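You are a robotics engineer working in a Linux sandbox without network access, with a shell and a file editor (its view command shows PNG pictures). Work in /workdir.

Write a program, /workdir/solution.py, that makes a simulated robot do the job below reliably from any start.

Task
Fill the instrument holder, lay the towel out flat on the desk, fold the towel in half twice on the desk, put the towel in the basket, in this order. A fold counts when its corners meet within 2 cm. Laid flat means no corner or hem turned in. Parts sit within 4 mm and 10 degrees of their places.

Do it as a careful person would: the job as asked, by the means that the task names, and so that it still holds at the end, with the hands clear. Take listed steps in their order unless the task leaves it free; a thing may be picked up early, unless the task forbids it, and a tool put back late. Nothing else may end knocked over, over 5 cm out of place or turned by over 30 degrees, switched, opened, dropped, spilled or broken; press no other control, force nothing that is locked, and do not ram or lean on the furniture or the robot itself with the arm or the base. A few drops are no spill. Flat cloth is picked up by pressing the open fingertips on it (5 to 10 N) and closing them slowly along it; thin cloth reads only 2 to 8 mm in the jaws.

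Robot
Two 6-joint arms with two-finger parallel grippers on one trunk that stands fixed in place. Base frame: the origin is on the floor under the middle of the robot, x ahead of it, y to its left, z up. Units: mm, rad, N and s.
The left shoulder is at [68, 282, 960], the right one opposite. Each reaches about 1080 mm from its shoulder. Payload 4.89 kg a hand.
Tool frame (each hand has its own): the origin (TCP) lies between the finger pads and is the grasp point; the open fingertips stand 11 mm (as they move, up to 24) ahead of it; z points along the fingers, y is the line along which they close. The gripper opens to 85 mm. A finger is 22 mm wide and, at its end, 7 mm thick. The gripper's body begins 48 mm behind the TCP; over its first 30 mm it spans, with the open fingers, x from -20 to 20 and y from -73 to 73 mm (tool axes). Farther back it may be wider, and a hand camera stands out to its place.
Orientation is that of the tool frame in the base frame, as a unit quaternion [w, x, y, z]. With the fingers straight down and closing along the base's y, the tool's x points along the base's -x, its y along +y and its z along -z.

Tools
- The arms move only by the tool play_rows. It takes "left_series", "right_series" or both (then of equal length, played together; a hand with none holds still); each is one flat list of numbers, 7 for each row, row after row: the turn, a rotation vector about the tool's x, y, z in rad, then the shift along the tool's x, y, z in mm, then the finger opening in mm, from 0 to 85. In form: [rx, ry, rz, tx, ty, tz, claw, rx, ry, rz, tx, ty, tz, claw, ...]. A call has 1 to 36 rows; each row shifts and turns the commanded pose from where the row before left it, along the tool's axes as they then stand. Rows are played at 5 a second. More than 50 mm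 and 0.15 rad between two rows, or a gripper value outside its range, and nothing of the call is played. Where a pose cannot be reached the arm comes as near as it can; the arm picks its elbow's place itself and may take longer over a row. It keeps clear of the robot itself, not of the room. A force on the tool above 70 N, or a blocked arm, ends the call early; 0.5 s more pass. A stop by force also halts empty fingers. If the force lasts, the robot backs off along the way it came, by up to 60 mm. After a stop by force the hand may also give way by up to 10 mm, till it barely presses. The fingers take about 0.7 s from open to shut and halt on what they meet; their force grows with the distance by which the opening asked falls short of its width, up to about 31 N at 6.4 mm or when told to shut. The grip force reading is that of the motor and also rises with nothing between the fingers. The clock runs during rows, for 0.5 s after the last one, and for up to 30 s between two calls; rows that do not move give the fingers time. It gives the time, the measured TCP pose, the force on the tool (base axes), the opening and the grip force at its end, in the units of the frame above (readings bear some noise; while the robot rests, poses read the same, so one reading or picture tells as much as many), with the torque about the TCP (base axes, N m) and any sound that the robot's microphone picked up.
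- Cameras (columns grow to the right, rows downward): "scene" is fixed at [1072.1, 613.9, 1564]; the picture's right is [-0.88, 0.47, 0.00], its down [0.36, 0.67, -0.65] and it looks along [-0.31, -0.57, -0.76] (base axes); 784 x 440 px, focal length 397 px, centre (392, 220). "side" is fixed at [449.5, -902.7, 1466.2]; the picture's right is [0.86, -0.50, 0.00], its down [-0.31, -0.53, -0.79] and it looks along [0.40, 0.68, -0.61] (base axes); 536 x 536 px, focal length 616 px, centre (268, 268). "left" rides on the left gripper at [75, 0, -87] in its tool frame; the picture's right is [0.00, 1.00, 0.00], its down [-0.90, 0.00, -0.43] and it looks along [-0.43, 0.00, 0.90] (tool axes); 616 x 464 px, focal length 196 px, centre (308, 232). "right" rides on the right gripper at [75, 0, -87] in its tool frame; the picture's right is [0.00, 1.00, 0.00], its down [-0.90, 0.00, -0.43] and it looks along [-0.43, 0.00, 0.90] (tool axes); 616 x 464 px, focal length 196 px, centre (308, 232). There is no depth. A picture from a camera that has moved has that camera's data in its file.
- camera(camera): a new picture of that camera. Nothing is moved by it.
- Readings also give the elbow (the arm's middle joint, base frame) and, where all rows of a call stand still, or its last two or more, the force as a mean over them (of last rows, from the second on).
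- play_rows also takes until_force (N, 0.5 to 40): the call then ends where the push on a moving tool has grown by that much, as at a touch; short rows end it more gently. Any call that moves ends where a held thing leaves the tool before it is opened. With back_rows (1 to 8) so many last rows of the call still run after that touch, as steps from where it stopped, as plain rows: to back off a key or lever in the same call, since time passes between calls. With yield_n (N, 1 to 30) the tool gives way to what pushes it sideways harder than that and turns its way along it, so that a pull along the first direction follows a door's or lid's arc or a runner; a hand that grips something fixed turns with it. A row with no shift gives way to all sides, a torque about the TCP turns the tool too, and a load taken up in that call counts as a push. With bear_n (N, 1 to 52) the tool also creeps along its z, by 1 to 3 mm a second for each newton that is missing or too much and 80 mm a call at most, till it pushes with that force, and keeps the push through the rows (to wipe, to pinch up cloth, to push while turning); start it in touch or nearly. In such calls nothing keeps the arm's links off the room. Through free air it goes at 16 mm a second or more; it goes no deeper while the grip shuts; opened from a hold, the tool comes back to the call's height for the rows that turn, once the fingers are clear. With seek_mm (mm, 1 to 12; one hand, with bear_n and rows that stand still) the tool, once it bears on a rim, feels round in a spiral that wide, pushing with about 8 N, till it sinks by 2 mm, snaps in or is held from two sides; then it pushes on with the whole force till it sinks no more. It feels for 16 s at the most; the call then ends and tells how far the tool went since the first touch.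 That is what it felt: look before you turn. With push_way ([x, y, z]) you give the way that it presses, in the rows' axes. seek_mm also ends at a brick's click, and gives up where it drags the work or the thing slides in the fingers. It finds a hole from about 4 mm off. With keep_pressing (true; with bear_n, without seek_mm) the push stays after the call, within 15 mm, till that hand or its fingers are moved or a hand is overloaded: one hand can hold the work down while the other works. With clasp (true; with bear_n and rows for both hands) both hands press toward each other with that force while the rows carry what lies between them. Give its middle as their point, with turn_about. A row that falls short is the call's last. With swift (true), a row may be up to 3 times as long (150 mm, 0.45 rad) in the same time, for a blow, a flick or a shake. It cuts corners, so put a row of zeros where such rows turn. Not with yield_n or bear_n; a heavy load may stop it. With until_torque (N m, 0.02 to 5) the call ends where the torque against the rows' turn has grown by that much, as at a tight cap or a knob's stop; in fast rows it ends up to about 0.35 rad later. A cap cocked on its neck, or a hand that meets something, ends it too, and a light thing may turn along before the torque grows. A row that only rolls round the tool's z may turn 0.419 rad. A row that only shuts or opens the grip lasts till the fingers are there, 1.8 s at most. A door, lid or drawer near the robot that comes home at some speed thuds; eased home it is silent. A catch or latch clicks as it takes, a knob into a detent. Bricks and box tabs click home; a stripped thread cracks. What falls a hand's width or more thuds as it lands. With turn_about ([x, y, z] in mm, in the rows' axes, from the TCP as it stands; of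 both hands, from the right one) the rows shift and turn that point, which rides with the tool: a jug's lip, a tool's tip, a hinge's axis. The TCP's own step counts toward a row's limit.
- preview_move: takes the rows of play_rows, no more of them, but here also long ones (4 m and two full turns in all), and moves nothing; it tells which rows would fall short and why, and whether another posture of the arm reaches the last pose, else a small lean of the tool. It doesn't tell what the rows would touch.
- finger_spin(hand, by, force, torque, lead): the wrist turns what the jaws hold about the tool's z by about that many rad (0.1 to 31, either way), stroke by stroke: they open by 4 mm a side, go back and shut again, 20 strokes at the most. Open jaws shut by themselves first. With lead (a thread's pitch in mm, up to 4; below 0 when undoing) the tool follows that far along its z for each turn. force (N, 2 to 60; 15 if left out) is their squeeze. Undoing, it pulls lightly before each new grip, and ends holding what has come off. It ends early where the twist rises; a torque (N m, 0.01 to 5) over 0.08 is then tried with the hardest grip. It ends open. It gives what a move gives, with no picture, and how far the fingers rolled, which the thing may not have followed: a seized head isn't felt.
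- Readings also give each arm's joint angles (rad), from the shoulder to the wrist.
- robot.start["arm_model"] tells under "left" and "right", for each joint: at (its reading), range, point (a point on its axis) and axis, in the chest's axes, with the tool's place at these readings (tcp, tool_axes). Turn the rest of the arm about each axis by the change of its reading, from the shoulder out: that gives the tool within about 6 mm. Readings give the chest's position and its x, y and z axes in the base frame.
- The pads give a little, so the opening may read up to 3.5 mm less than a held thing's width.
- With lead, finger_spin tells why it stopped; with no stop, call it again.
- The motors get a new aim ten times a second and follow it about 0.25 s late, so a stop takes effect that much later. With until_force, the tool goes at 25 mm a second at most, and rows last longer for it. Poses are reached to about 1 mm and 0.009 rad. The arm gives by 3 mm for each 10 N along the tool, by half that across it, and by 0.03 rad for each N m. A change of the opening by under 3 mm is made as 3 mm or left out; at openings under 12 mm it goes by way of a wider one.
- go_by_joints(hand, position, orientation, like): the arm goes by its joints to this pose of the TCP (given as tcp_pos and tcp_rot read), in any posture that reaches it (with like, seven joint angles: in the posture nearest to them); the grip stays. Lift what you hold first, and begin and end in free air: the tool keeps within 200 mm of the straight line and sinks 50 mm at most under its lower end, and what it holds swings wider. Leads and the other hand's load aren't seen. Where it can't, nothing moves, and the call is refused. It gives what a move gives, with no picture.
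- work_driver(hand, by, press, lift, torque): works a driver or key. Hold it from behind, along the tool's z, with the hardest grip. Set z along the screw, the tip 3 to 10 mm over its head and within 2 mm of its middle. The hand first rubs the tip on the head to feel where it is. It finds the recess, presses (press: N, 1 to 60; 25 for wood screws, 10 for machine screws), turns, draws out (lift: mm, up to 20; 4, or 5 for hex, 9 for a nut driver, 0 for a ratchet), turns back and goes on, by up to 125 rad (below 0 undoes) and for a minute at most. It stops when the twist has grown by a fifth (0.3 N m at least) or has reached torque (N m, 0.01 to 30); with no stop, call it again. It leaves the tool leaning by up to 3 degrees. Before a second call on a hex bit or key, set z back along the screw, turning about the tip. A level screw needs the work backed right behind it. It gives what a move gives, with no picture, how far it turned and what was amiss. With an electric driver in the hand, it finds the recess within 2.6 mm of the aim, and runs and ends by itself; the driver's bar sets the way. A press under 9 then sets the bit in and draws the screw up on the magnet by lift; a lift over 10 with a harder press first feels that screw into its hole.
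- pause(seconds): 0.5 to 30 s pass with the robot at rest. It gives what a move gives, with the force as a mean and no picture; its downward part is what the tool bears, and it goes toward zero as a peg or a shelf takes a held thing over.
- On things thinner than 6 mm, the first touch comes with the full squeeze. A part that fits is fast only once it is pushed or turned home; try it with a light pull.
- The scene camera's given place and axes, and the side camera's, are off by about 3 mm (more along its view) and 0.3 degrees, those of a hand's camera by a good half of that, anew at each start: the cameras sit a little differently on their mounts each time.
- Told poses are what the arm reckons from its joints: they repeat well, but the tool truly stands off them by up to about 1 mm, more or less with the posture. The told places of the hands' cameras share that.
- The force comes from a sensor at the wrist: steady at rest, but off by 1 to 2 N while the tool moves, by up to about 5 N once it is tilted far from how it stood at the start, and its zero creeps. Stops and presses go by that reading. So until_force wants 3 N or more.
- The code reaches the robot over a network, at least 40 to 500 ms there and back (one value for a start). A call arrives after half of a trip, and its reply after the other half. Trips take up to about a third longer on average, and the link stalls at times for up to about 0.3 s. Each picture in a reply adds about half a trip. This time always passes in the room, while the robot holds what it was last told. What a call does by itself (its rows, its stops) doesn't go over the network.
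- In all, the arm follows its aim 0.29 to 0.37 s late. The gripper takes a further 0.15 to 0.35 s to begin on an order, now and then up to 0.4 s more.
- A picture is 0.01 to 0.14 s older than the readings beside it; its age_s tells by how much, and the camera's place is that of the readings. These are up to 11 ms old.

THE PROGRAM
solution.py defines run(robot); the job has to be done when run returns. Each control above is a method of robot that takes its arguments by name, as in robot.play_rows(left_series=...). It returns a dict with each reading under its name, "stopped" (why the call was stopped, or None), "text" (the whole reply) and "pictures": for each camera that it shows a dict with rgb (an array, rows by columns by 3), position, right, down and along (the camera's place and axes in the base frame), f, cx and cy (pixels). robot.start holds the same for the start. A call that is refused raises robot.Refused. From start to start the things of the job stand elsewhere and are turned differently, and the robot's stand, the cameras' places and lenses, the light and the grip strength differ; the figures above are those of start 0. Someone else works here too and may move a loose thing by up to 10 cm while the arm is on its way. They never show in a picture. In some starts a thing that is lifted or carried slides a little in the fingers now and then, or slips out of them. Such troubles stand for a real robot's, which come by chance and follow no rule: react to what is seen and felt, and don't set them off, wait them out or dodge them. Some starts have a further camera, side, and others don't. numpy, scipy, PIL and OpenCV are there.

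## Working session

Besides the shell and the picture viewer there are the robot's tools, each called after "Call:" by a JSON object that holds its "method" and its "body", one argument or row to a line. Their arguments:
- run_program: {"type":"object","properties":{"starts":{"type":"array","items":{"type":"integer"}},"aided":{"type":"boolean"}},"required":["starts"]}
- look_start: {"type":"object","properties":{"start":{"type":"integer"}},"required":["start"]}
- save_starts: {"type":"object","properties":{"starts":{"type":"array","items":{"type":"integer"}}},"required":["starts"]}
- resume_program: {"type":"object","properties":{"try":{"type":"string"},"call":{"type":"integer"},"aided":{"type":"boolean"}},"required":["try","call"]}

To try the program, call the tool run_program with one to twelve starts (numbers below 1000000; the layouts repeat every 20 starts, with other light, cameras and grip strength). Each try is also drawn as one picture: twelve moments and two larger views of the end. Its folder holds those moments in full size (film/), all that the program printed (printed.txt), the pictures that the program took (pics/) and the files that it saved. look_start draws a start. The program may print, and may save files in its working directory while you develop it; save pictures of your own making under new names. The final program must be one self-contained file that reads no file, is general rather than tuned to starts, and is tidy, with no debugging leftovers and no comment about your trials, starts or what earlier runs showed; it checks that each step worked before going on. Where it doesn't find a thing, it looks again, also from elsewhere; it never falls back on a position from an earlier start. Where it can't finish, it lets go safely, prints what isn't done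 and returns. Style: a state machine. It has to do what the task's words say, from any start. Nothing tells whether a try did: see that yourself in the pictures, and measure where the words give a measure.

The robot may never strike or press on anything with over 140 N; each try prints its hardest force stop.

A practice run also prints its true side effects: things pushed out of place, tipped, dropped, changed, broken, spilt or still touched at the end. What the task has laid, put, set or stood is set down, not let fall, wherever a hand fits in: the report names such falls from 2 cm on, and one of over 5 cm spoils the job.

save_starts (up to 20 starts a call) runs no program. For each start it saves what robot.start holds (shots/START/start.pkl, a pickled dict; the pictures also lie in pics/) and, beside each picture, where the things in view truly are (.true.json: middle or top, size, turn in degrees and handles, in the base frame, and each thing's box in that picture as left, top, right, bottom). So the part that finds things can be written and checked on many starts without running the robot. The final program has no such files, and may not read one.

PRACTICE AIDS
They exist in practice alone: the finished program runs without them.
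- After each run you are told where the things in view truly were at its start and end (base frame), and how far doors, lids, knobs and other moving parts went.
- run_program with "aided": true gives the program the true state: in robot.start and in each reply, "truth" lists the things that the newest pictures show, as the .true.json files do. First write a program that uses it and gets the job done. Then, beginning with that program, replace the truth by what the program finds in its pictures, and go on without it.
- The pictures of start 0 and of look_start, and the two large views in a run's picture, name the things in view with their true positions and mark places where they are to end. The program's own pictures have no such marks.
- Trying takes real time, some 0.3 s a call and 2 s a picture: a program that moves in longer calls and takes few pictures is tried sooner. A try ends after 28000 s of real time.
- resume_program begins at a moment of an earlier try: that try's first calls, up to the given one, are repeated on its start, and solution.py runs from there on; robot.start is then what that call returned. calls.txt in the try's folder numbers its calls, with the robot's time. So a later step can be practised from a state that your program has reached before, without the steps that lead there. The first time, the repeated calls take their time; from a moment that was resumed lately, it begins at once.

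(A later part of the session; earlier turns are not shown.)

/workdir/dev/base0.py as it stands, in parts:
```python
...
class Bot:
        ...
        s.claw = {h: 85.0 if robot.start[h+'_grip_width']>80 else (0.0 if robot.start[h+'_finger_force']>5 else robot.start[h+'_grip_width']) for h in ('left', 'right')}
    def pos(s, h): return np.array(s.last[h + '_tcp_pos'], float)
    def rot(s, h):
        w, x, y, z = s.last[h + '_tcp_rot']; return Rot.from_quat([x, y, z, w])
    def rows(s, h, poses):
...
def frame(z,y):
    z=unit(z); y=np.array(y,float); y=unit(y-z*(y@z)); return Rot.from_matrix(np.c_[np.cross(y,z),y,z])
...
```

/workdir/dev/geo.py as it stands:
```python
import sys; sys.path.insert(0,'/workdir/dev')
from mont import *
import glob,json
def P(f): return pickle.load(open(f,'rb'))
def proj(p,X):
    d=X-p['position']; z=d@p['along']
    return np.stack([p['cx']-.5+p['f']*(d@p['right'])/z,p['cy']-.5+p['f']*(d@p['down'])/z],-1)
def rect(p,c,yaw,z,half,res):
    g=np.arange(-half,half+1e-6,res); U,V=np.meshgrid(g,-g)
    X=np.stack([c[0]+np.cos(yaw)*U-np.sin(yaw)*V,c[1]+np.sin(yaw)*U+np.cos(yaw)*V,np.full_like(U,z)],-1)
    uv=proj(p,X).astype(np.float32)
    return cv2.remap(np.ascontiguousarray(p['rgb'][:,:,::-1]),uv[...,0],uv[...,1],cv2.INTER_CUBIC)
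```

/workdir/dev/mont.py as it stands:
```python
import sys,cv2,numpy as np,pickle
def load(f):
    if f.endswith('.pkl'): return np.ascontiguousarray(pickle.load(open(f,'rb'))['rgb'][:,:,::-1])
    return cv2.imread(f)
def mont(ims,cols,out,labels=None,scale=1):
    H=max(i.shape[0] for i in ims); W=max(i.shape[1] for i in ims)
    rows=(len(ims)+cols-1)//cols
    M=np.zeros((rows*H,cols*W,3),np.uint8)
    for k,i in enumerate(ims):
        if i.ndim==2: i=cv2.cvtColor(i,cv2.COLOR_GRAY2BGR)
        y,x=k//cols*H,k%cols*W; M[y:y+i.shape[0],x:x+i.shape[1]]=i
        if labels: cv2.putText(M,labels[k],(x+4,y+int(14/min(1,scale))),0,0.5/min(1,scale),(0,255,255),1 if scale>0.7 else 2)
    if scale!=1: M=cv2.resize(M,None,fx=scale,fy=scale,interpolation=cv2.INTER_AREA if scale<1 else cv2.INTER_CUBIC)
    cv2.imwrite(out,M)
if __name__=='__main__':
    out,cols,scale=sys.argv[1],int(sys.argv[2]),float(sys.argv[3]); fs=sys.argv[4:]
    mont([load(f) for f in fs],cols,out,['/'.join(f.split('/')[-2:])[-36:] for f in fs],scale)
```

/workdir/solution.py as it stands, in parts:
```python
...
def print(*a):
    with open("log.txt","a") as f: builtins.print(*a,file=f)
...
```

View /workdir/v/a.png

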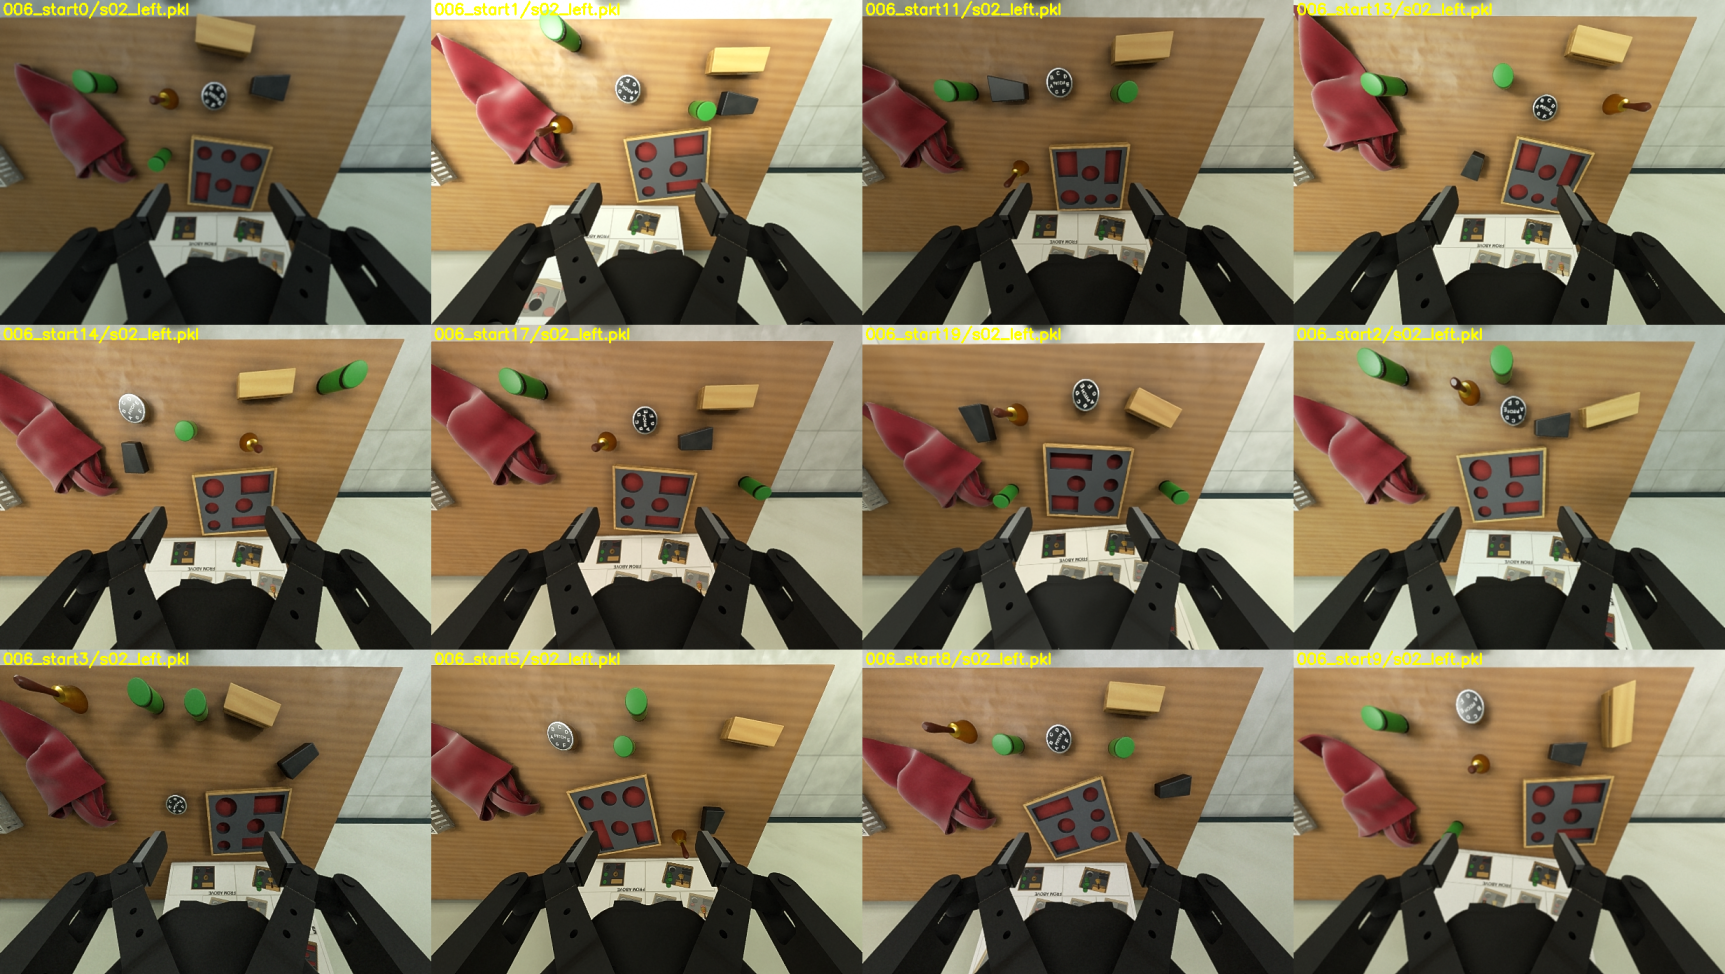

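```bash
cd /workdir
python3 - <<'EOF'
import sys; sys.path.insert(0,'dev')
from geo import *
def tip(w): return 11+ (np.sqrt(57.15**2-(w/2+4.0)**2)-np.sqrt(57.15**2-46.5**2))*13/23.8
def parts(w):
    t=tip(w); h=w/2; out=[]
    for s in (1,-1):
        out.append([(x,s*y,z) for x in (-11,11) for y,z in ((h,t),(h+8,t),(h,t-38),(h+10,t-38))])
        out.append([(x,s*y,z) for x in (-14,14) for y,z in ((h+4,t-22),(h+15,t-22),(h,t-48),(h+31,t-48),(h+31,t-60))])
        out.append([(x,s*y,z) for x in (-20,20) for y,z in ((h-2,t-46),(h+29,t-52),(73,-80),(5,-80))])
    out.append([(x,y,z) for x,z in ((-20,-52),(20,-52),(38,-70),(38,-86),(-30,-86)) for y in (-30,30)])
    return out
ims=[]
for f in ['s01','s13','s14','s15','s16']:
    p=P(f'runs/006_start1/{f}_left.pkl'); w=p['state']['left_grip_width']
    im=(255*(p['rgb'][:,:,::-1]/255.)**0.6).astype(np.uint8).copy()
    cam=dict(position=np.array([75,0,-87.]),right=np.array([0,1.,0]),down=np.array([-.9026,0,-.4305]),along=np.array([-.4305,0,.9026]),f=p['f'],cx=p['cx'],cy=p['cy'])
    for q in parts(w): cv2.polylines(im,[cv2.convexHull(proj(cam,np.array(q,float)).astype(np.int32))],True,(0,255,0))
    ims.append(im); print(w,tip(w))
mont(ims,3,'v/a.png',scale=0.8)
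# colour stats
from collections import defaultdict
S=defaultdict(list)
for f in sorted(glob.glob('runs/006_*/s0[1-3]*.pkl')):
    p=P(f); L=np.log(cv2.GaussianBlur(p['rgb'].astype(np.float32),(0,0),1)+8)
    F=np.dstack([L[...,1],L[...,0]-L[...,1],L[...,2]-L[...,1]])
    m=(F[...,1]>0.12)&(F[...,1]<0.55)&(F[...,2]<-0.2); d=np.median(F[m],0); S['desk'].append(d)
    for t in p['truth']:
        if 'foot_top_z' not in t or t['name'] in('basket','leaflet'): continue
        c=np.array(t['centre']); X=np.array([[c[0],c[1],t['foot_top_z'][1]]]); n=t['name']
        if n=='hand bell':
            v=p['position']-c; v[2]=0; v/=np.linalg.norm(v); X=np.array([[c[0]+18*v[0],c[1]+18*v[1],750]])
        if n=='instrument holder':
            a=np.radians(t['yaw']); X[0,:2]+=22*np.array([np.cos(a),np.sin(a)])
        u,v=proj(p,X)[0].round().astype(int)
        if 0<=u<616 and 0<=v<255: S[n].append(F[v,u]-d)
for n,v in S.items(): print(n,len(v),np.round(np.percentile(v,[0,10,50,90,100],axis=0).T,2).tolist())
EOF
```

```text
85.0 11.0
60.5 17.8416028193706
40.2 21.15716448889927
20.3 23.09655082752612
0.0 23.991953597654174
desk 36 [[4.47, 4.52, 4.79, 5.04, 5.16], [0.2, 0.21, 0.26, 0.27, 0.3], [-0.51, -0.48, -0.45, -0.42, -0.4]]
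instrument holder 24 [[-0.74, -0.54, -0.35, -0.3, -0.25], [-0.34, -0.33, -0.3, -0.28, -0.26], [0.39, 0.4, 0.42, 0.45, 0.48]]
tone block 34 [[0.23, 0.29, 0.39, 0.5, 0.59], [-0.16, -0.12, -0.09, -0.06, -0.05], [-0.1, -0.09, -0.03, 0.06, 0.11]]
cowbell 36 [[-0.95, -0.89, -0.68, -0.44, -0.13], [-0.33, -0.32, -0.3, -0.26, -0.25], [0.29, 0.33, 0.37, 0.41, 0.42]]
pitch pipe 36 [[-0.98, -0.21, 0.13, 0.33, 0.49], [-0.34, -0.3, -0.28, -0.26, -0.24], [0.36, 0.38, 0.4, 0.42, 0.44]]
hand bell 32 [[-1.09, -0.83, -0.73, -0.57, -0.35], [0.16, 0.22, 0.34, 0.38, 0.49], [-1.68, -1.43, -1.24, -0.9, 0.34]]
tube shaker 60 [[-0.07, 0.15, 0.3, 0.39, 0.45], [-1.16, -1.12, -0.95, -0.66, -0.33], [-0.5, -0.47, -0.3, -0.01, 0.31]]
```

View /workdir/v/a.png

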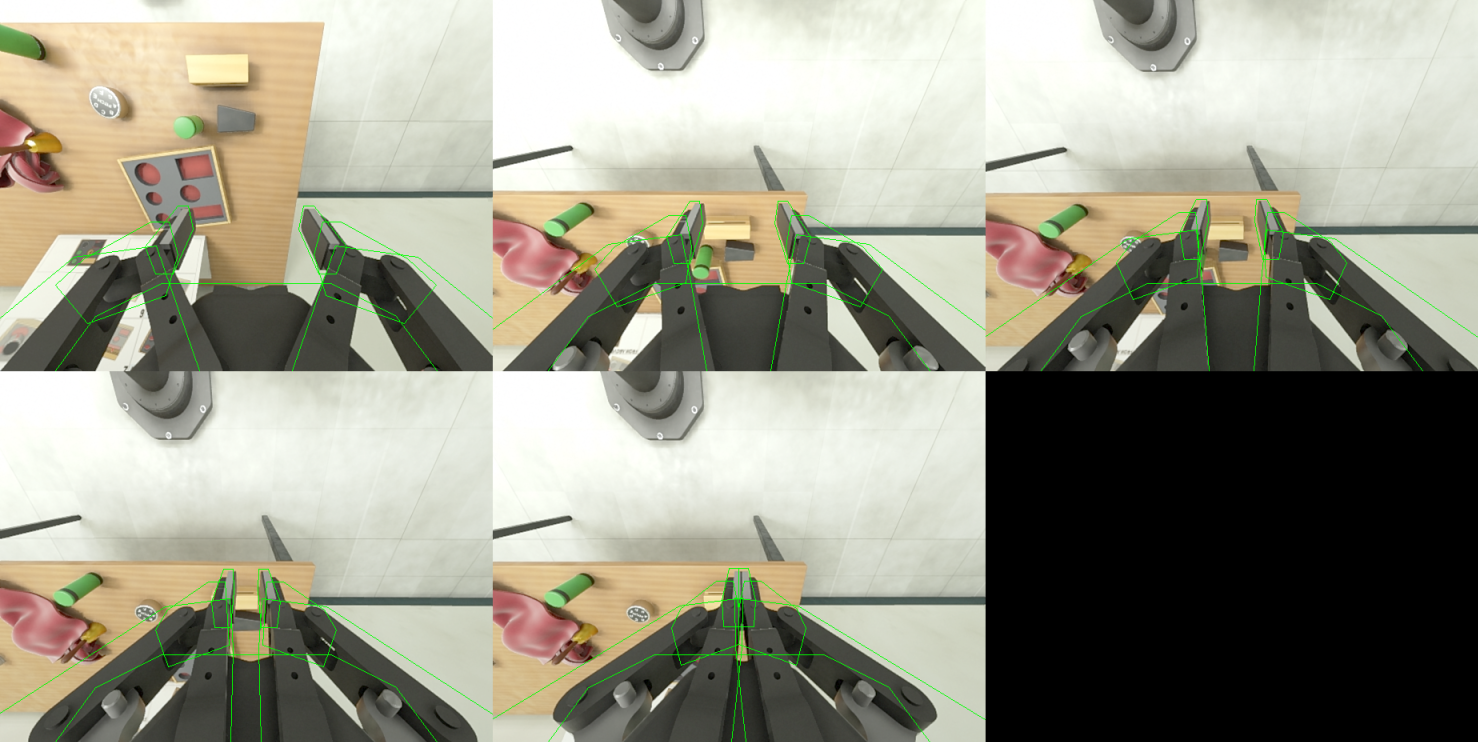

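```bash
cd /workdir && mkdir -p src && cat > src/00_head.py <<'EOF'
"""Fill the instrument holder, spread the towel, fold it twice and put it in the basket.

The job is a state machine (class Job, at the end).  Every state looks first, acts, and
checks the outcome by camera, jaw width or force before it names the next state.
Units are mm, rad and N; a pose is a 4 x 4 matrix in the base frame.
"""
import itertools

import cv2
import numpy as np
from scipy import ndimage
from scipy.spatial import ConvexHull
from scipy.spatial.transform import Rotation

SIDE = {"left": 1, "right": -1}
OTHER = {"left": "right", "right": "left"}
UP = np.array([0.0, 0.0, 1.0])
OPEN = 85.0


class Setback(Exception):
    """A step did not work; the state machine lets go, looks again and retries."""
EOF
cat > src/10_geometry.py <<'EOF'
# ---------------------------------------------------------------------------- geometry

def unit(v):
    v = np.asarray(v, float)
    return v / np.maximum(np.linalg.norm(v, axis=-1, keepdims=True), 1e-9)


def dist(a, b):
    """Distance seen from above."""
    return np.linalg.norm(np.asarray(a)[..., :2] - np.asarray(b)[..., :2], axis=-1)


def wrap(angle):
    return (angle + np.pi) % (2 * np.pi) - np.pi


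def heading(v):
    return np.arctan2(v[1], v[0])


def towards(angle):
    return np.array([np.cos(angle), np.sin(angle)])


def across(v):
    """The vector(s) turned by a quarter turn to the left."""
    v = np.asarray(v)
    return np.stack([-v[..., 1], v[..., 0]], -1)


def at(xy, z):
    """The point(s) xy at height z."""
    xy = np.asarray(xy, float)[..., :2]
    return np.concatenate([xy, np.broadcast_to(z, xy.shape[:-1])[..., None]], -1)


def turn(rotvec):
    return Rotation.from_rotvec(rotvec).as_matrix()


def rotvec(matrix):
    return Rotation.from_matrix(matrix[:3, :3]).as_rotvec()


def pose(position=(0, 0, 0), rotation=np.eye(3)):
    matrix = np.eye(4)
    matrix[:3, :3], matrix[:3, 3] = rotation[:3, :3], position
    return matrix


def upright(xy, z, yaw):
    return pose(at(xy, z), turn(UP * yaw))


def nudge(six):
    """The pose of a small shift (first three numbers) and turn (last three)."""
    return pose(six[:3], turn(six[3:]))


def shifted(matrix, by):
    return pose(matrix[:3, 3] + by, matrix)


def at_height(matrix, z):
    return pose(at(matrix[:3, 3], z), matrix)


def inverse(matrix):
    return pose(-matrix[:3, :3].T @ matrix[:3, 3], matrix[:3, :3].T)


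def apply(matrix, points):
    return np.asarray(points, float) @ matrix[:3, :3].T + matrix[:3, 3]


def blend(a, b, share):
    """The pose that lies this share of the way from a to b."""
    return pose(a[:3, 3] + share * (b[:3, 3] - a[:3, 3]),
                a[:3, :3] @ turn(share * rotvec(inverse(a) @ b)))


def pointing(yaw, lean=0.0, lean_to=None):
    """Fingers down, the camera looking along yaw, the fingertips swung out towards lean_to."""
    way = towards(yaw if lean_to is None else lean_to)
    return turn(-lean * at(across(way), 0.0)) @ turn(UP * yaw) @ np.diag([-1.0, 1.0, -1.0])


def box_outline(length, width):
    return np.array([[1, 1], [-1, 1], [-1, -1], [1, -1]]) * [length / 2, width / 2]


def circle(radius, count=40):
    return radius * towards(np.linspace(0, 2 * np.pi, count, endpoint=False)).T


def outside(points, polygon):
    """How far each point lies outside a convex anticlockwise polygon (negative: inside)."""
    normals = -across(unit(np.roll(polygon, -1, 0) - polygon))
    return (np.asarray(points)[..., :2] @ normals.T - (polygon * normals).sum(1)).max(-1)


# ------------------------------------------------------------------ the robot's own shape

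def fingertip(opening):
    """How far the fingertips stand ahead of the TCP: they swing forward as they shut."""
    return 11 + 0.546 * (np.sqrt(57.15 ** 2 - (min(opening, OPEN) / 2 + 4) ** 2) - 33.2)


def gripper_pieces(opening):
    """Convex pieces of fingers and palm, as corner points in the tool frame."""
    tip, half = fingertip(opening), opening / 2
    links = [(11, [(half, tip), (half + 8, tip), (half, tip - 38), (half + 10, tip - 38)]),
             (14, [(half + 4, tip - 22), (half + 15, tip - 22), (half, tip - 48),
                   (half + 31, tip - 48), (half + 31, tip - 60)]),
             (20, [(half - 2, tip - 46), (half + 29, tip - 52), (73, -80), (5, -80)])]
    pieces = [[(x, side * y, z) for x in (-depth, depth) for y, z in section]
              for side in (1, -1) for depth, section in links]
    pieces.append([(x, y, z) for y in (-30, 30)
                   for x, z in ((-20, -52), (20, -52), (38, -70), (38, -86), (-30, -86))])
    return [np.array(piece, float) for piece in pieces]


def hand_points(opening):
    """Points all over the hand, camera and wrist included, in the tool frame."""
    cube = np.array(list(itertools.product((-1, 1), repeat=3)), float)
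    pieces = gripper_pieces(opening) + [cube * 23 + (84, 0, -104), cube * 26 + (-52, 0, -125),
                                        cube * (38, 38, 60) + (0, 0, -150)]
    return np.array([a + share * (b - a) for piece in pieces
                     for a, b in itertools.combinations(piece, 2) for share in (0, 0.33, 0.67, 1)])


class Arm:
    """What one arm can reach, from the link lengths that the robot reports."""

    def __init__(self, start, hand):
        model = start["arm_model"][hand]
        point, axis = np.array(model["point"]), np.array(model["axis"])
        self.base = point[0] + start["chest position"]
        self.offset = (point[5] - point[0]) @ axis[1]
        self.wrist = abs((point[6] - point[5]) @ axis[5])
        self.tool = abs((model["tcp"] - point[5]) @ axis[6])
        self.length = sum(np.linalg.norm(np.cross(point[b] - point[a], axis[1]))
                          for a, b in ((1, 3), (3, 4)))

    def posture(self, goal):
        """Reach to spare, roll of the last joint, and height of the wrist's lowest joint."""
        z = goal[:3, 2]
        centre = goal[:3, 3] - self.tool * z - self.base
        pan = heading(centre) - np.arcsin(np.clip(self.offset / np.hypot(*centre[:2]), -1, 1))
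        link = unit(np.cross(z, at(across(towards(pan)), 0.0)))
        forearm_end = centre - self.wrist * link
        spare = self.length - np.hypot(forearm_end[:2] @ towards(pan), forearm_end[2])
        roll = np.arctan2(np.cross(link, goal[:3, 0]) @ z, -link @ goal[:3, 0])
        return spare, roll, min(centre[2], forearm_end[2]) + self.base[2]

    def reaches(self, goal, spare=10.0):
        left, roll, _ = self.posture(goal)
        return left > spare and abs(roll) < 2.9

    def outward(self, position):
        return heading(np.asarray(position)[:2] - self.base[:2])

    def leaned(self, goal, spare=14.0):
        """The pose with its fingers swung outward just enough to come within reach."""
        axis = -at(across(towards(self.outward(goal[:3, 3]))), 0.0)
        tries = (pose(goal[:3, 3], turn(axis * lean) @ goal[:3, :3])
                 for lean in np.arange(0, 1.45, 0.025))
        best = (-np.inf, goal)
        for option in tries:
            left = self.posture(option)[0]
            if left > spare:
                return option
            if left > best[0]:
                best = (left, option)
        return best[1]
EOF
cat > src/20_view.py <<'EOF'
# ---------------------------------------------------------------------------- pictures

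def ramp(value, none, full):
    """A soft threshold: 0 at 'none', 1 at 'full'."""
    return np.clip((value - none) / (full - none), 0, 1)


def sample(image, pixels):
    """The image's values at these (column, row) places; 0 outside it."""
    grid = np.asarray(pixels, np.float32)
    flat = np.clip(grid.reshape(len(grid), -1, 2), -1e4, 1e4)
    values = cv2.remap(image, flat[..., 0], flat[..., 1], cv2.INTER_LINEAR)
    return values.reshape(grid.shape[:-1] + image.shape[2:])


class View:
    """One picture with its camera.  'free' marks the pixels that the own hand does not hide."""

    def __init__(self, picture, mount=np.eye(4), tool=None, opening=OPEN):
        axes = np.array([picture[name] for name in ("right", "down", "along")], float).T
        self.told = pose(picture["position"], turn(rotvec(axes)))
        self.camera = self.told @ mount
        self.tool = tool
        self.focal = picture["f"]
        self.centre = np.array([picture["cx"], picture["cy"]]) - 0.5
        self.rgb = cv2.GaussianBlur(np.asarray(picture["rgb"], np.float32), (0, 0), 0.8)
        self.free = np.ones(self.rgb.shape[:2], np.float32)
        if tool is not None:
            for piece in gripper_pieces(opening):
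                self.free *= 1 - self.shadow(apply(tool, piece), grow=5)
        red, green, blue = np.moveaxis(np.log(self.rgb + 8), -1, 0)
        tones = np.dstack([green, red - green, blue - green])
        wood = (self.free > 0) & (abs(tones[..., 1] - 0.3) < 0.22) & (tones[..., 2] < -0.2)
        desk = np.median(tones[wood], 0) if wood.sum() > 2000 else (4.7, 0.26, -0.45)
        # Brightness, redness and blueness against the desk's wood, which cancels colour casts.
        self.light, self.red, self.blue = np.moveaxis(tones - np.float32(desk), -1, 0).copy()

    @property
    def position(self):
        return self.camera[:3, 3]

    def pixels(self, seen):
        """Pixels of points given in the camera's frame."""
        return self.centre + self.focal * seen[..., :2] / np.maximum(seen[..., 2:], 1.0)

    def project(self, points):
        return self.pixels(apply(inverse(self.camera), points))

    def rays(self, pixels):
        return unit(at((np.asarray(pixels) - self.centre) / self.focal, 1.0)) @ self.camera[:3, :3].T

    def on_plane(self, pixels, z):
        rays = self.rays(pixels)
        return self.position + rays * (z - self.position[2]) / np.minimum(rays[..., 2:], -1e-3)

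    def shadow(self, points, grow=0):
        """Mask of the pixels that a convex thing with these corners covers."""
        mask = np.zeros(self.rgb.shape[:2], np.float32)
        hull = cv2.convexHull(np.clip(self.project(points), -3e3, 3e3).round().astype(np.int32))
        cv2.fillConvexPoly(mask, hull, 1.0)
        if grow:
            cv2.polylines(mask, [hull], True, 1.0, 2 * grow)
        return mask

    def colour(self, name):
        """How well each pixel agrees with a material, from 0 to 1."""
        light, red, blue = self.light, self.red, self.blue
        if name == "red":
            return ramp(red, 0.05, 0.25) * ramp(blue, 0.15, 0.32)
        if name == "green":
            return ramp(red, -0.38, -0.55)
        if name == "brass":
            return ramp(blue, -0.3, -0.6) * ramp(red, -0.3, -0.15)
        if name == "pale wood":
            return ramp(light, 0.08, 0.28) * ramp(blue, 0.25, 0.13) * ramp(red, -0.35, -0.22)
        if name == "desk":
            return ramp(abs(red), 0.24, 0.14) * ramp(abs(blue), 0.3, 0.2)
        grey = ramp(abs(red + 0.28), 0.2, 0.1) * ramp(blue, 0.14, 0.27)
        if name == "dark":
            return grey * ramp(light, 0.15, -0.25)
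        if name == "white":
            return grey * ramp(light, -0.25, 0.1)
        return grey


class Grid:
    """A map of the desk seen from above; rows run along x and columns along y."""

    def __init__(self, low, high, step):
        self.low, self.step = np.array(low[:2], float), step
        axes = [np.arange(a, b, step) for a, b in zip(low[:2], high[:2])]
        self.xy = np.stack(np.meshgrid(*axes, indexing="ij"), -1)

    @classmethod
    def around(cls, centre, radius, step):
        return cls(np.asarray(centre)[:2] - radius, np.asarray(centre)[:2] + radius, step)

    def cells(self, xy):
        """(column, row) of places on the desk."""
        return ((np.asarray(xy)[..., :2] - self.low) / self.step)[..., ::-1]

    def places(self, cells):
        return np.asarray(cells, float)[..., ::-1] * self.step + self.low

    def merge(self, views, images, z):
        """The mean of the images laid on the level z, and how many views see each cell."""
        total = count = 0
        for view, image in zip(views, images):
            pixels = view.project(at(self.xy, z))
            free = sample(view.free, pixels)
            total, count = total + free * sample(np.float32(image), pixels), count + free
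        return total / np.maximum(count, 0.5), count

    def colour(self, views, name, z):
        return self.merge(views, [view.colour(name) for view in views], z)[0]
EOF
cat > src/30_rigid.py <<'EOF'
# ------------------------------------------------------ rigid things: shapes and fitting

def along_outline(outline, spacing, margin=0.0):
    """Evenly spread points of a closed outline, with its direction at each."""
    points, ways = [], []
    for a, b in zip(outline, np.roll(outline, -1, 0)):
        length = np.linalg.norm(b - a)
        count = max(1, int(round(length / spacing)))
        for s in margin + (np.arange(count) + 0.5) / count * (length - 2 * margin):
            points.append(a + s * unit(b - a))
            ways.append(unit(b - a))
    return np.array(points), np.array(ways)


class Shape:
    """A solid of convex pieces, standing on z = 0, that can tell its visible edges."""
    signed = False

    def __init__(self, *pieces):
        self.pieces = [np.vstack([at(outline, z) for outline, z in rings]) for rings in pieces]
        self.hulls = [ConvexHull(piece) for piece in self.pieces]
        self.corners = np.vstack(self.pieces)
        self.height = self.corners[:, 2].max()
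        edges = []
        for number, (piece, hull) in enumerate(zip(self.pieces, self.hulls)):
            for face, neighbours in enumerate(hull.neighbors):
                for corner, other in enumerate(neighbours):
                    first, second = hull.equations[[face, other], :3]
                    if face < other and first @ second < 0.9999:
                        a, b = piece[np.delete(hull.simplices[face], corner)]
                        count = max(1, int(np.linalg.norm(b - a) / 3.5))
                        edges += [(a + (k + 0.5) / count * (b - a), unit(b - a), first, second, number)
                                  for k in range(count)]
        self.points, self.ways, self.first, self.second, self.piece = map(np.array, zip(*edges))
        self.sharp = (self.first * self.second).sum(1) < 0.5

    def edges(self, eye):
        """Points and directions of the edges that are seen from this place."""
        sight = eye - self.points
        first, second = (self.first * sight).sum(1) > 0, (self.second * sight).sum(1) > 0
        seen = (first != second) | (first & self.sharp)
        for number, hull in enumerate(self.hulls if len(self.hulls) > 1 else ()):
            which = np.flatnonzero(seen & (self.piece != number))
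            start = self.points[which] @ hull.equations[:, :3].T + hull.equations[:, 3] - 1.5
            rate = sight[which] @ hull.equations[:, :3].T + 1e-9
            enters = np.where(rate < 0, -start / rate, 0).max(1, initial=0)
            leaves = np.where(rate > 0, -start / rate, 1).min(1, initial=1)
            seen[which[enters < leaves]] = False
        return self.points[seen], self.ways[seen]


def lathe(*profile):
    return [(circle(radius), z) for radius, z in profile]


def prism(outline, height):
    return [(outline, 0.0), (outline, height)]


class Kind:
    """A kind of instrument: its shape, its colour at a level, and how the jaws take it."""

    def __init__(self, name, shape, colour, level, width, tip_level, jaw_yaws=None, fits=(0.0,)):
        self.name, self.shape, self.colour, self.level = name, shape, colour, level
        self.width = width          # between the jaws
        self.tip_level = tip_level  # of the fingertips above the part's foot
        self.jaw_yaws = jaw_yaws    # of the hand against the part; None for a round one
        self.fits = fits            # turns at which it lies in its pocket as the card shows
        foot = shape.pieces[0][shape.pieces[0][:, 2] == 0, :2]
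        self.outline = foot[ConvexHull(foot).vertices]


BLOCK = Kind("tone block", Shape(prism(box_outline(100, 38), 37)), "pale wood", 37, 38, 20,
             jaw_yaws=(0, np.pi), fits=(0, np.pi))
COWBELL = Kind("cowbell", Shape(prism(np.array([[36, 17], [-36, 25], [-36, -25], [36, -17]]), 30)),
               "dark", 28, 72, 18, jaw_yaws=(np.pi / 2, -np.pi / 2))
PIPE = Kind("pitch pipe", Shape(lathe((27, 0), (27, 24))), "grey", 24, 54, 13)
BELL = Kind("hand bell", Shape(lathe((23, 0), (22, 4), (15, 26), (9, 35), (5, 37)),
                               lathe((4, 38), (7.5, 78), (7, 86), (4, 92))), "brass", 6, 14, 62)
SHAKER = Kind("tube shaker", Shape(lathe((18, 0), (18, 70))), "green", 70, 36, 42)


class Holder:
    """The tray: a wooden frame round grey foam with red-floored pockets."""
    signed = True
    size, top, foam, floor = (212, 202), 22.0, 21.0, 6.0
    # In the order of the card: kind, middle and outline of each pocket.
    pockets = [(BLOCK, (-39.6, 61.0), box_outline(102.4, 40.4)),
               (COWBELL, (-53.8, -59.5), box_outline(74.4, 52.4)),
               (PIPE, (55.4, -58.3), circle(28.2)),
               (BELL, (-24.8, 2.6), circle(24.2, 36)),
               (SHAKER, (65.4, 65.0), circle(19.2, 30)),
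               (SHAKER, (65.3, 3.4), circle(19.2, 30))]

    def __init__(self, filled=()):
        """The edges of the empty pockets and of the foam, all darker on their left."""
        loops = [along_outline(outline + middle, 4.0, 2.0 * (len(outline) == 4))
                 for number, (_, middle, outline) in enumerate(self.pockets) if number not in filled]
        loops.append(along_outline(box_outline(self.size[0] - 12, self.size[1] - 12), 7.0, 4.0))
        self.points = at(np.vstack([points for points, _ in loops]), self.foam)
        self.ways = at(np.vstack([ways for _, ways in loops]), 0.0)

    def edges(self, eye):
        return self.points, self.ways


def find_edges(view, model, seen_as, reach):
    """Search across the model's projected edges for those of the picture.

    Returns the model's points, the search directions, the pixels found and their weights.
    """
    points, ways = model.edges(inverse(seen_as)[:3, 3])
    pixels = view.pixels(apply(seen_as, points))
    keep = sample(view.free, pixels) > 0.99
    keep &= (abs(pixels - view.centre) < view.centre - reach - 2).all(1)
    points, ways, pixels = points[keep], ways[keep], pixels[keep]
    if not keep.any():
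        return points, pixels, pixels, np.zeros(0)
    way = unit(view.pixels(apply(seen_as, points + ways)) - pixels)
    normal = across(way)
    steps = np.arange(-reach - 1, reach + 1.01, 0.5)
    lines = pixels[:, None] + steps[:, None] * normal[:, None]
    profile = sum(sample(view.rgb, lines + k * way[:, None]) for k in (-1.2, 0, 1.2)) / 3
    change = profile[:, 2:] - profile[:, :-2]
    strength = change[..., 1] if model.signed else np.sqrt((change ** 2).mean(-1))
    strength = strength / (profile.mean((1, 2))[:, None] + 20)
    before, here, after, steps = strength[:, :-2], strength[:, 1:-1], strength[:, 2:], steps[2:-2]
    peaks = np.where((here >= before) & (here >= after), np.maximum(here, 0), 0)
    best = np.arange(len(here)), (np.sqrt(peaks) * np.exp(-(steps / reach) ** 2)).argmax(1)
    bend = np.minimum(before[best] - 2 * here[best] + after[best], -1e-6)
    offset = steps[best[1]] + 0.25 * np.clip((before[best] - after[best]) / bend, -1, 1)
    return points, normal, pixels + offset[:, None] * normal, ramp(peaks[best], 0.012, 0.05)


def align(views, model, seen_as, spread, reaches=(8, 6, 4, 3, 2, 2)):
    """Fit numbers so that the model's edges meet those of the pictures.

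    seen_as(numbers, view) is the model's pose in that view's camera; spread tells how far
    each number may be expected to lie from zero.  Returns the numbers and the share of the
    model's visible edges that the pictures confirm.
    """
    spread = np.array(spread, float)
    numbers, agreement = np.zeros(len(spread)), 0.0
    for reach in reaches:
        found = [find_edges(view, model, seen_as(numbers * spread, view), reach) for view in views]
        weight = np.concatenate([item[3] for item in found])
        if len(weight) < 12:
            return numbers * spread, 0.0

        def misfit(values):
            return np.concatenate([
                ((view.pixels(apply(seen_as(values * spread, view), points)) - pixels) * normal).sum(1)
                for view, (points, normal, pixels, _) in zip(views, found)])

        error = misfit(numbers)
        slope = np.array([misfit(numbers + step) - error for step in np.eye(len(spread)) * 1e-3]).T * 1e3
        for _ in range(4):
            weighted = slope.T * weight / (1 + (error / (0.25 * reach)) ** 2)
            step = -np.linalg.solve(weighted @ slope + 2 * np.eye(len(spread)),
                                    weighted @ error + 2 * numbers)
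            numbers, error = numbers + step, error + slope @ step
        agreement = np.mean(weight * (abs(error) < 1.2))
    return numbers * spread, agreement


def fit_pose(views, model, guess, spread=(6, 6, 0, 0, 0, 0.1), **options):
    """Refine a pose; spread is the freedom along and about the thing's own axes."""
    numbers, agreement = align(views, model, lambda six, view: inverse(view.camera) @ guess @ nudge(six),
                               spread, **options)
    return guess @ nudge(numbers), agreement


def calibrate(views, guess):
    """How the hand camera sits on its mount, and the holder's pose, from views all round it."""
    def seen_as(numbers, view):
        return inverse(view.told @ nudge(numbers[:6])) @ guess @ nudge(numbers[6:])

    numbers, agreement = align(views, Holder(), seen_as, [2, 2, 3] + [0.005] * 3 + [6, 6, 6, 0, 0, 0.1],
                               reaches=(9, 8, 6, 4, 3, 2, 2))
    return nudge(numbers[:6]), guess @ nudge(numbers[6:]), agreement


def stencil(outlines, yaw, step, radius):
    """The outlines, turned by yaw and filled, on a square patch of a Grid."""
    half = int(radius / step)
    patch = np.zeros((2 * half + 1, 2 * half + 1), np.uint8)
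    for outline in outlines:
        cells = (outline @ turn(UP * yaw)[:2, :2].T / step + half)[:, ::-1]
        cv2.fillPoly(patch, [np.round(cells * 16).astype(np.int32)], 1, shift=4)
    return np.float32(patch)


def correlate(image, patch):
    return cv2.filter2D(np.float32(image), -1, patch / patch.sum(), borderType=cv2.BORDER_CONSTANT)


def spot_holder(views, grid, desk_z, filled=()):
    """The holder's rough pose, from its pattern of red pockets in grey foam."""
    red, foam = (grid.colour(views, name, desk_z + Holder.foam) for name in ("red", "dark"))
    outlines = [outline + middle for _, middle, outline in Holder.pockets]
    empty = [outline for number, outline in enumerate(outlines) if number not in filled]
    best = (-np.inf, None)
    for yaw in np.radians(np.arange(0, 360, 3)):
        tray, rim = (stencil([box_outline(*np.add(Holder.size, more))], yaw, grid.step, 175)
                     for more in (-14, 20))
        score = correlate(foam - red, tray - stencil(outlines, yaw, grid.step, 175))
        score -= correlate(foam + red, rim - tray)
        if empty:
            score += correlate(red, stencil(empty, yaw, grid.step, 175))
        if score.max() > best[0]:
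            best = score.max(), upright(grid.xy.reshape(-1, 2)[score.argmax()], desk_z, yaw)
    return best[1]
EOF
cat > dev/lib.py <<'EOF'
import sys,glob,pickle,time,json,os
sys.path.insert(0,'/workdir/dev')
from mont import mont,load
for _f in sorted(glob.glob('/workdir/src/*.py')): exec(compile(open(_f).read(),_f,'exec'))
np.set_printoptions(precision=2,suppress=True,linewidth=170)
def P(f): return pickle.load(open(f,'rb'))
def V(f,mount=None):
    p=P(f); h=p['cam']
    if mount is None: mount=p.get('mount',np.eye(4))
    if h in SIDE:
        s=p['state']; w,x,y,z=s[h+'_tcp_rot']
        v=View(p,mount,pose(s[h+'_tcp_pos'],Rotation.from_quat([x,y,z,w]).as_matrix()),s[h+'_grip_width'])
    else: v=View(p)
    v.p=p; v.truth=p.get('truth') or []; v.bgr=np.ascontiguousarray(p['rgb'][:,:,::-1]); v.file=f; return v
def tpose(t): return upright(t['centre'],t['foot_top_z'][0],np.radians(t['yaw']))
def tr(v,n): return [t for t in v.truth if t['name']==n]
def draw(v,model,T,k=3,half=70,col=(255,0,255),c=None):
    pts,_=model.edges(apply(inverse(T),v.position)); uv=v.project(apply(T,pts))
    c=np.clip(uv.mean(0) if c is None else c,half,np.array(v.bgr.shape[1::-1])-half).astype(int)
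    im=cv2.resize(v.bgr[c[1]-half:c[1]+half,c[0]-half:c[0]+half],None,fx=k,fy=k,interpolation=cv2.INTER_CUBIC)
    for q in (uv-c+half+.5)*k-.5: cv2.circle(im,tuple(int(x) for x in q.round()),0 if k<3 else 1,col,-1)
    return im
EOF
cat > dev/t_cal.py <<'EOF'
from lib import *
out={}
for d in sorted(glob.glob('/workdir/runs/006_*')):
    vs=[V(f) for f in sorted(glob.glob(d+'/s0[1-7]*.pkl'))]
    T=tpose(tr(vs[1],'instrument holder')[0]); t0=time.time()
    g=spot_holder(vs[:3],Grid((560,-200),(1150,650),4),740)
    g1,a1=fit_pose(vs[:3],Holder(),g,(6,6,10,0,0,0.1))
    m,H,a=calibrate(vs[1:2]+vs[3:],g1)
    e=lambda A:np.r_[(A-T)[:3,3],np.degrees(rotvec(inverse(T)@A)[2])]
    rel=np.array([(inverse(v.tool)@v.told)[:3,3] for v in vs])
    for v in vs: v.camera=v.told@m
    per=np.array([(fit_pose([v],Holder(),H,(6,6,3,0,0,.1))[0]-H)[:3,3] for v in vs[3:]])
    print(d[-7:],e(g),e(H),'a %.2f'%a,m[:3,3],np.degrees(rotvec(m)),'rel',rel.std(0),'per',abs(per).max(0),'%.1fs'%(time.time()-t0))
    out[d]=(m,H)
pickle.dump(out,open('/workdir/dev/cal.pkl','wb'))
EOF
cd dev && python3 t_cal.py
```

```text
_start0 [-2.  3.  0. -1.] [-1.72 -0.04  1.19  0.14] a 0.99 [-3.08  0.6   1.54] [-0.12 -0.06  0.1 ] rel [0.55 0.69 0.19] per [0.15 0.27 0.29] 1.3s
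_start1 [-3.  1.  0.  1.] [-0.24 -0.16 -2.04 -0.09] a 1.00 [-1.86 -1.76 -1.06] [-0.17  0.07 -0.05] rel [0.72 0.68 0.16] per [0.04 0.19 0.3 ] 0.9s
start11 [-4.  1.  0.  1.] [-0.13  0.15  1.39  0.16] a 1.00 [-2.36  0.42 -0.02] [-0.08  0.2  -0.11] rel [0.48 0.63 0.14] per [0.02 0.07 0.13] 0.9s
start13 [ 1. -1.  0. -0.] [ 0.52  1.41  3.05 -0.37] a 1.00 [ 0.8  -0.83  1.12] [-0.14  0.14  0.05] rel [0.83 0.88 0.27] per [0.26 0.13 0.11] 0.9s
start14 [-4.  1.  0.  1.] [0.44 0.97 0.07 0.24] a 1.00 [-0.08  0.58  3.02] [-0.36 -0.04  0.07] rel [0.81 0.88 0.15] per [0.14 0.09 0.34] 0.9s
start17 [-2.  0.  0.  2.] [ 1.07 -0.54  0.73 -0.06] a 1.00 [-0.43  0.52 -0.29] [-0.19 -0.    0.01] rel [0.67 0.47 0.16] per [0.18 0.05 0.37] 0.9s
start19 [0. 2. 0. 0.] [-0.16 -0.72 -1.09  0.36] a 0.99 [-0.76 -0.01 -0.01] [ 0.12 -0.12 -0.14] rel [0.47 0.54 0.3 ] per [0.18 0.09 0.4 ] 0.9s
_start2 [-6. -1.  0.  1.] [-0.75  0.72 -0.27  0.29] a 1.00 [-0.85  0.78  0.74] [-0.22  0.28  0.01] rel [0.52 0.71 0.27] per [0.12 0.12 0.36] 0.9s
_start3 [-5.  1.  0. -1.] [-0.43  0.87  0.87 -0.33] a 0.99 [ 0.28  0.56 -0.13] [-0.27  0.01 -0.17] rel [0.64 0.68 0.12] per [0.11 0.15 0.49] 0.9s
_start5 [-7.  2.  0.  0.] [-2.45 -0.76  0.65  0.14] a 1.00 [0.08 0.78 0.61] [-0.28 -0.23 -0.06] rel [0.92 0.92 0.22] per [0.19 0.15 0.28] 0.9s
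_start8 [-2.  1.  0.  1.] [-1.01  0.36  0.08  0.26] a 1.00 [-0.35 -0.29 -0.35] [-0.19  0.06  0.12] rel [0.67 0.5  0.19] per [0.1  0.14 0.18] 1.0s
_start9 [-1. -3.  0.  0.] [ 1.87  0.06 -0.02  0.07] a 1.00 [ 3.24 -0.37 -0.54] [-0.05 -0.07 -0.09] rel [0.54 0.73 0.24] per [0.08 0.12 0.36] 0.9s
```

```bash
cd /workdir/dev && python3 - <<'EOF'
from lib import *
cal=P('cal.pkl')
for d in sorted(cal):
    vs=[V(f) for f in sorted(glob.glob(d+'/s*.pkl'))][:13]
    T=tpose(tr(vs[1],'instrument holder')[0]); m,H=cal[d]
    e=np.array([v.told[:3,3]-apply(v.tool,[75,0,-87]) for v in vs])
    A=np.vstack([np.c_[v.tool[:3,:3],np.eye(3)] for v in vs]); x=np.linalg.lstsq(A,e.ravel(),rcond=None)[0]
    r=np.degrees([rotvec(inverse(inverse(vs[0].tool)@vs[0].told)@inverse(v.tool)@v.told) for v in vs])
    print(d[-7:],'tool',x[:3],'base',x[3:],'res %.2f'%(A@x-e.ravel()).std(),'herr',(H-T)[:3,3],r.std(0))
EOF
```

```text
_start0 tool [-0.04  0.07 -2.81] base [-0.65  0.68 -2.67] res 0.17 herr [-1.72 -0.04  1.19] [0.07 0.05 0.04]
_start1 tool [ 0.01  0.09 19.39] base [-1.02  0.28 19.51] res 0.18 herr [-0.24 -0.16 -2.04] [0.05 0.06 0.05]
start11 tool [ 0.01 -0.04 -0.11] base [-0.24 -0.81  0.12] res 0.19 herr [-0.13  0.15  1.39] [0.03 0.06 0.03]
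start13 tool [ 0.09  0.02 -0.09] base [1.09 0.61 0.09] res 0.28 herr [0.52 1.41 3.05] [0.1  0.05 0.05]
start14 tool [ 0.09 -0.05  2.57] base [0.19 1.28 2.65] res 0.17 herr [0.44 0.97 0.07] [0.04 0.06 0.04]
start17 tool [ 0.14 -0.03  2.32] base [0.75 0.33 2.54] res 0.16 herr [ 1.07 -0.54  0.73] [0.05 0.09 0.03]
start19 tool [ 0.13 -0.05 -1.21] base [ 0.22 -0.79 -1.1 ] res 0.21 herr [-0.16 -0.72 -1.09] [0.1  0.11 0.07]
_start2 tool [ 0.19 -0.04  8.79] base [-0.63  0.64  8.81] res 0.25 herr [-0.75  0.72 -0.27] [0.05 0.04 0.04]
_start3 tool [ 0.21  0.03 15.92] base [ 0.22  0.85 16.13] res 0.22 herr [-0.43  0.87  0.87] [0.04 0.05 0.05]
_start5 tool [ 0.03 -0.05 -0.89] base [-1.31  0.47 -0.88] res 0.16 herr [-2.45 -0.76  0.65] [0.06 0.05 0.05]
_start8 tool [ 0.12 -0.04 -1.11] base [-0.72 -0.45 -0.93] res 0.15 herr [-1.01  0.36  0.08] [0.06 0.08 0.04]
_start9 tool [ 0.12  0.02 -1.19] base [ 0.79 -0.38 -1.01] res 0.27 herr [ 1.87  0.06 -0.02] [0.08 0.11 0.06]
```

```bash
cd /workdir/dev && sed -i "s|^        s=p\['state'\]; w,x,y,z=s\[h+'_tcp_rot'\]|&\n        if 'mount' not in p: p['position']=np.array(s[h+'_tcp_pos'])+Rotation.from_quat([x,y,z,w]).apply([75,0,-87.1])|" lib.py && python3 t_cal.py | cut -c1-110 && python3 - <<'EOF'
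from lib import *
cal=P('cal.pkl')
class One:
    signed=True
    def __init__(s,o,z=21,signed=True):
        p,w=along_outline(o,3.0,2.0*(len(o)==4)); s.points=at(p,z); s.ways=at(w,0.); s.signed=signed
    def edges(s,e): return s.points,s.ways
R=[]
for d in sorted(cal):
    m,H=cal[d]; vs=[V(f,m) for f in sorted(glob.glob(d+'/s0[4-7]*.pkl'))]; r=[]
    for k,mid,o in Holder.pockets+[(None,(0,0),box_outline(200,190))]:
        n,a=align(vs,One(o),lambda x,v: inverse(v.camera)@H@pose([mid[0]+x[0],mid[1]+x[1],x[2]],turn(UP*x[5]))@np.diag([1+x[3],1+x[4],1,1]),[3,3,3,.1,.1,0.05*(len(o)==4)],reaches=(3,2,2))
        r.append([mid[0]+n[0],mid[1]+n[1],n[2],np.ptp(o[:,0])*(1+n[3]),np.ptp(o[:,1])*(1+n[4]),np.degrees(n[5])])
    R.append(r)
print(np.mean(R,0)); print(np.std(R,0).max(0))
ims=[]
for d in sorted(cal)[:4]:
    m,H=cal[d]
    for f,k in zip(sorted(glob.glob(d+'/s*.pkl'))[7:12],(BLOCK,COWBELL,PIPE,BELL,SHAKER)):
        v=V(f,m); t=min(tr(v,k.name),key=lambda t:dist(t['centre'],v.tool[:3,3])); T=at_height(tpose(t),H[2,3])
        ims.append(draw(v,k.shape,T,k=3,half=50))
    v=V(sorted(glob.glob(d+'/s*.pkl'))[9],m); t=tr(v,'hand bell')
    ims.append(draw(v,BELL.shape,at_height(tpose(t[0]),H[2,3]),k=2,half=75) if t else ims[-1])
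mont(ims,6,'../v/a.png')
EOF
```

```text
_start0 [-2.  3.  0. -1.] [-1.01 -0.75  2.19  0.12] a 0.99 [-2.98  1.13  0.47] [-0.11 -0.06  0.12] rel [0. 0. 
_start1 [-3.  1.  0.  1.] [ 0.74 -0.45 -2.36 -0.09] a 1.00 [-1.65 -1.67 -0.79] [-0.15  0.04 -0.06] rel [0. 0. 
start11 [-4.  1.  0.  1.] [0.02 0.95 0.73 0.18] a 0.99 [-2.24  0.12  0.51] [-0.09  0.19 -0.13] rel [0. 0. 0.] 
start13 [ 1. -1.  0. -0.] [-0.62  0.79  4.04 -0.3 ] a 1.00 [ 1.14 -0.4   0.28] [-0.12  0.07 -0.03] rel [0. 0. 
start14 [-4.  1.  0.  1.] [ 0.2  -0.3  -0.94  0.32] a 1.00 [-0.02  0.07  4.14] [-0.34 -0.05 -0.03] rel [0. 0. 
start17 [-2.  0.  0.  2.] [ 0.37 -0.86 -2.61  0.05] a 1.00 [-0.52 -1.12  2.51] [-0.19  0.05 -0.08] rel [0. 0. 
start19 [0. 2. 0. 0.] [-0.37  0.05 -1.01  0.36] a 0.99 [-0.61 -0.16 -0.05] [ 0.1  -0.18 -0.16] rel [0. 0. 0.] 
_start2 [-2. -1.  0.  1.] [-0.06  0.06 -0.7   0.08] a 1.00 [-0.13  0.58  1.17] [-0.19  0.07  0.14] rel [0. 0. 
_start3 [-5. -3.  0. -1.] [-0.66 -0.05 -0.32 -0.27] a 0.99 [0.12 0.35 0.76] [-0.2   0.06 -0.22] rel [0. 0. 0.]
_start5 [-3.  2.  0.  0.] [-1.06 -1.33  1.65  0.02] a 0.99 [-0.01  0.88 -0.33] [-0.36 -0.25  0.06] rel [0. 0. 
_start8 [-2.  1.  0.  1.] [-0.16  0.89 -0.65  0.31] a 1.00 [-0.33 -0.75  0.13] [-0.2   0.06  0.06] rel [0. 0. 
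_start9 [-1. -3.  0.  0.] [ 1.03  0.6  -0.11  0.04] a 1.00 [ 2.91 -0.49 -0.67] [-0.04  0.   -0.03] rel [0. 0. 
[[-39.81  61.09  -0.32 102.34  40.83  -0.03]
 [-53.79 -59.09  -0.61  74.61  52.75  -0.05]
 [ 55.61 -58.16  -0.64  56.7   56.67   0.  ]
 [-24.94   2.53  -0.41  48.66  48.59   0.  ]
 [ 65.51  65.07  -0.33  38.86  38.6    0.  ]
 [ 65.53   3.5   -0.48  38.88  38.5    0.  ]
 [ -0.03  -0.55   1.7  198.77 188.81  -0.02]]
[0.12 0.13 0.38 0.21 0.22 0.04]
```

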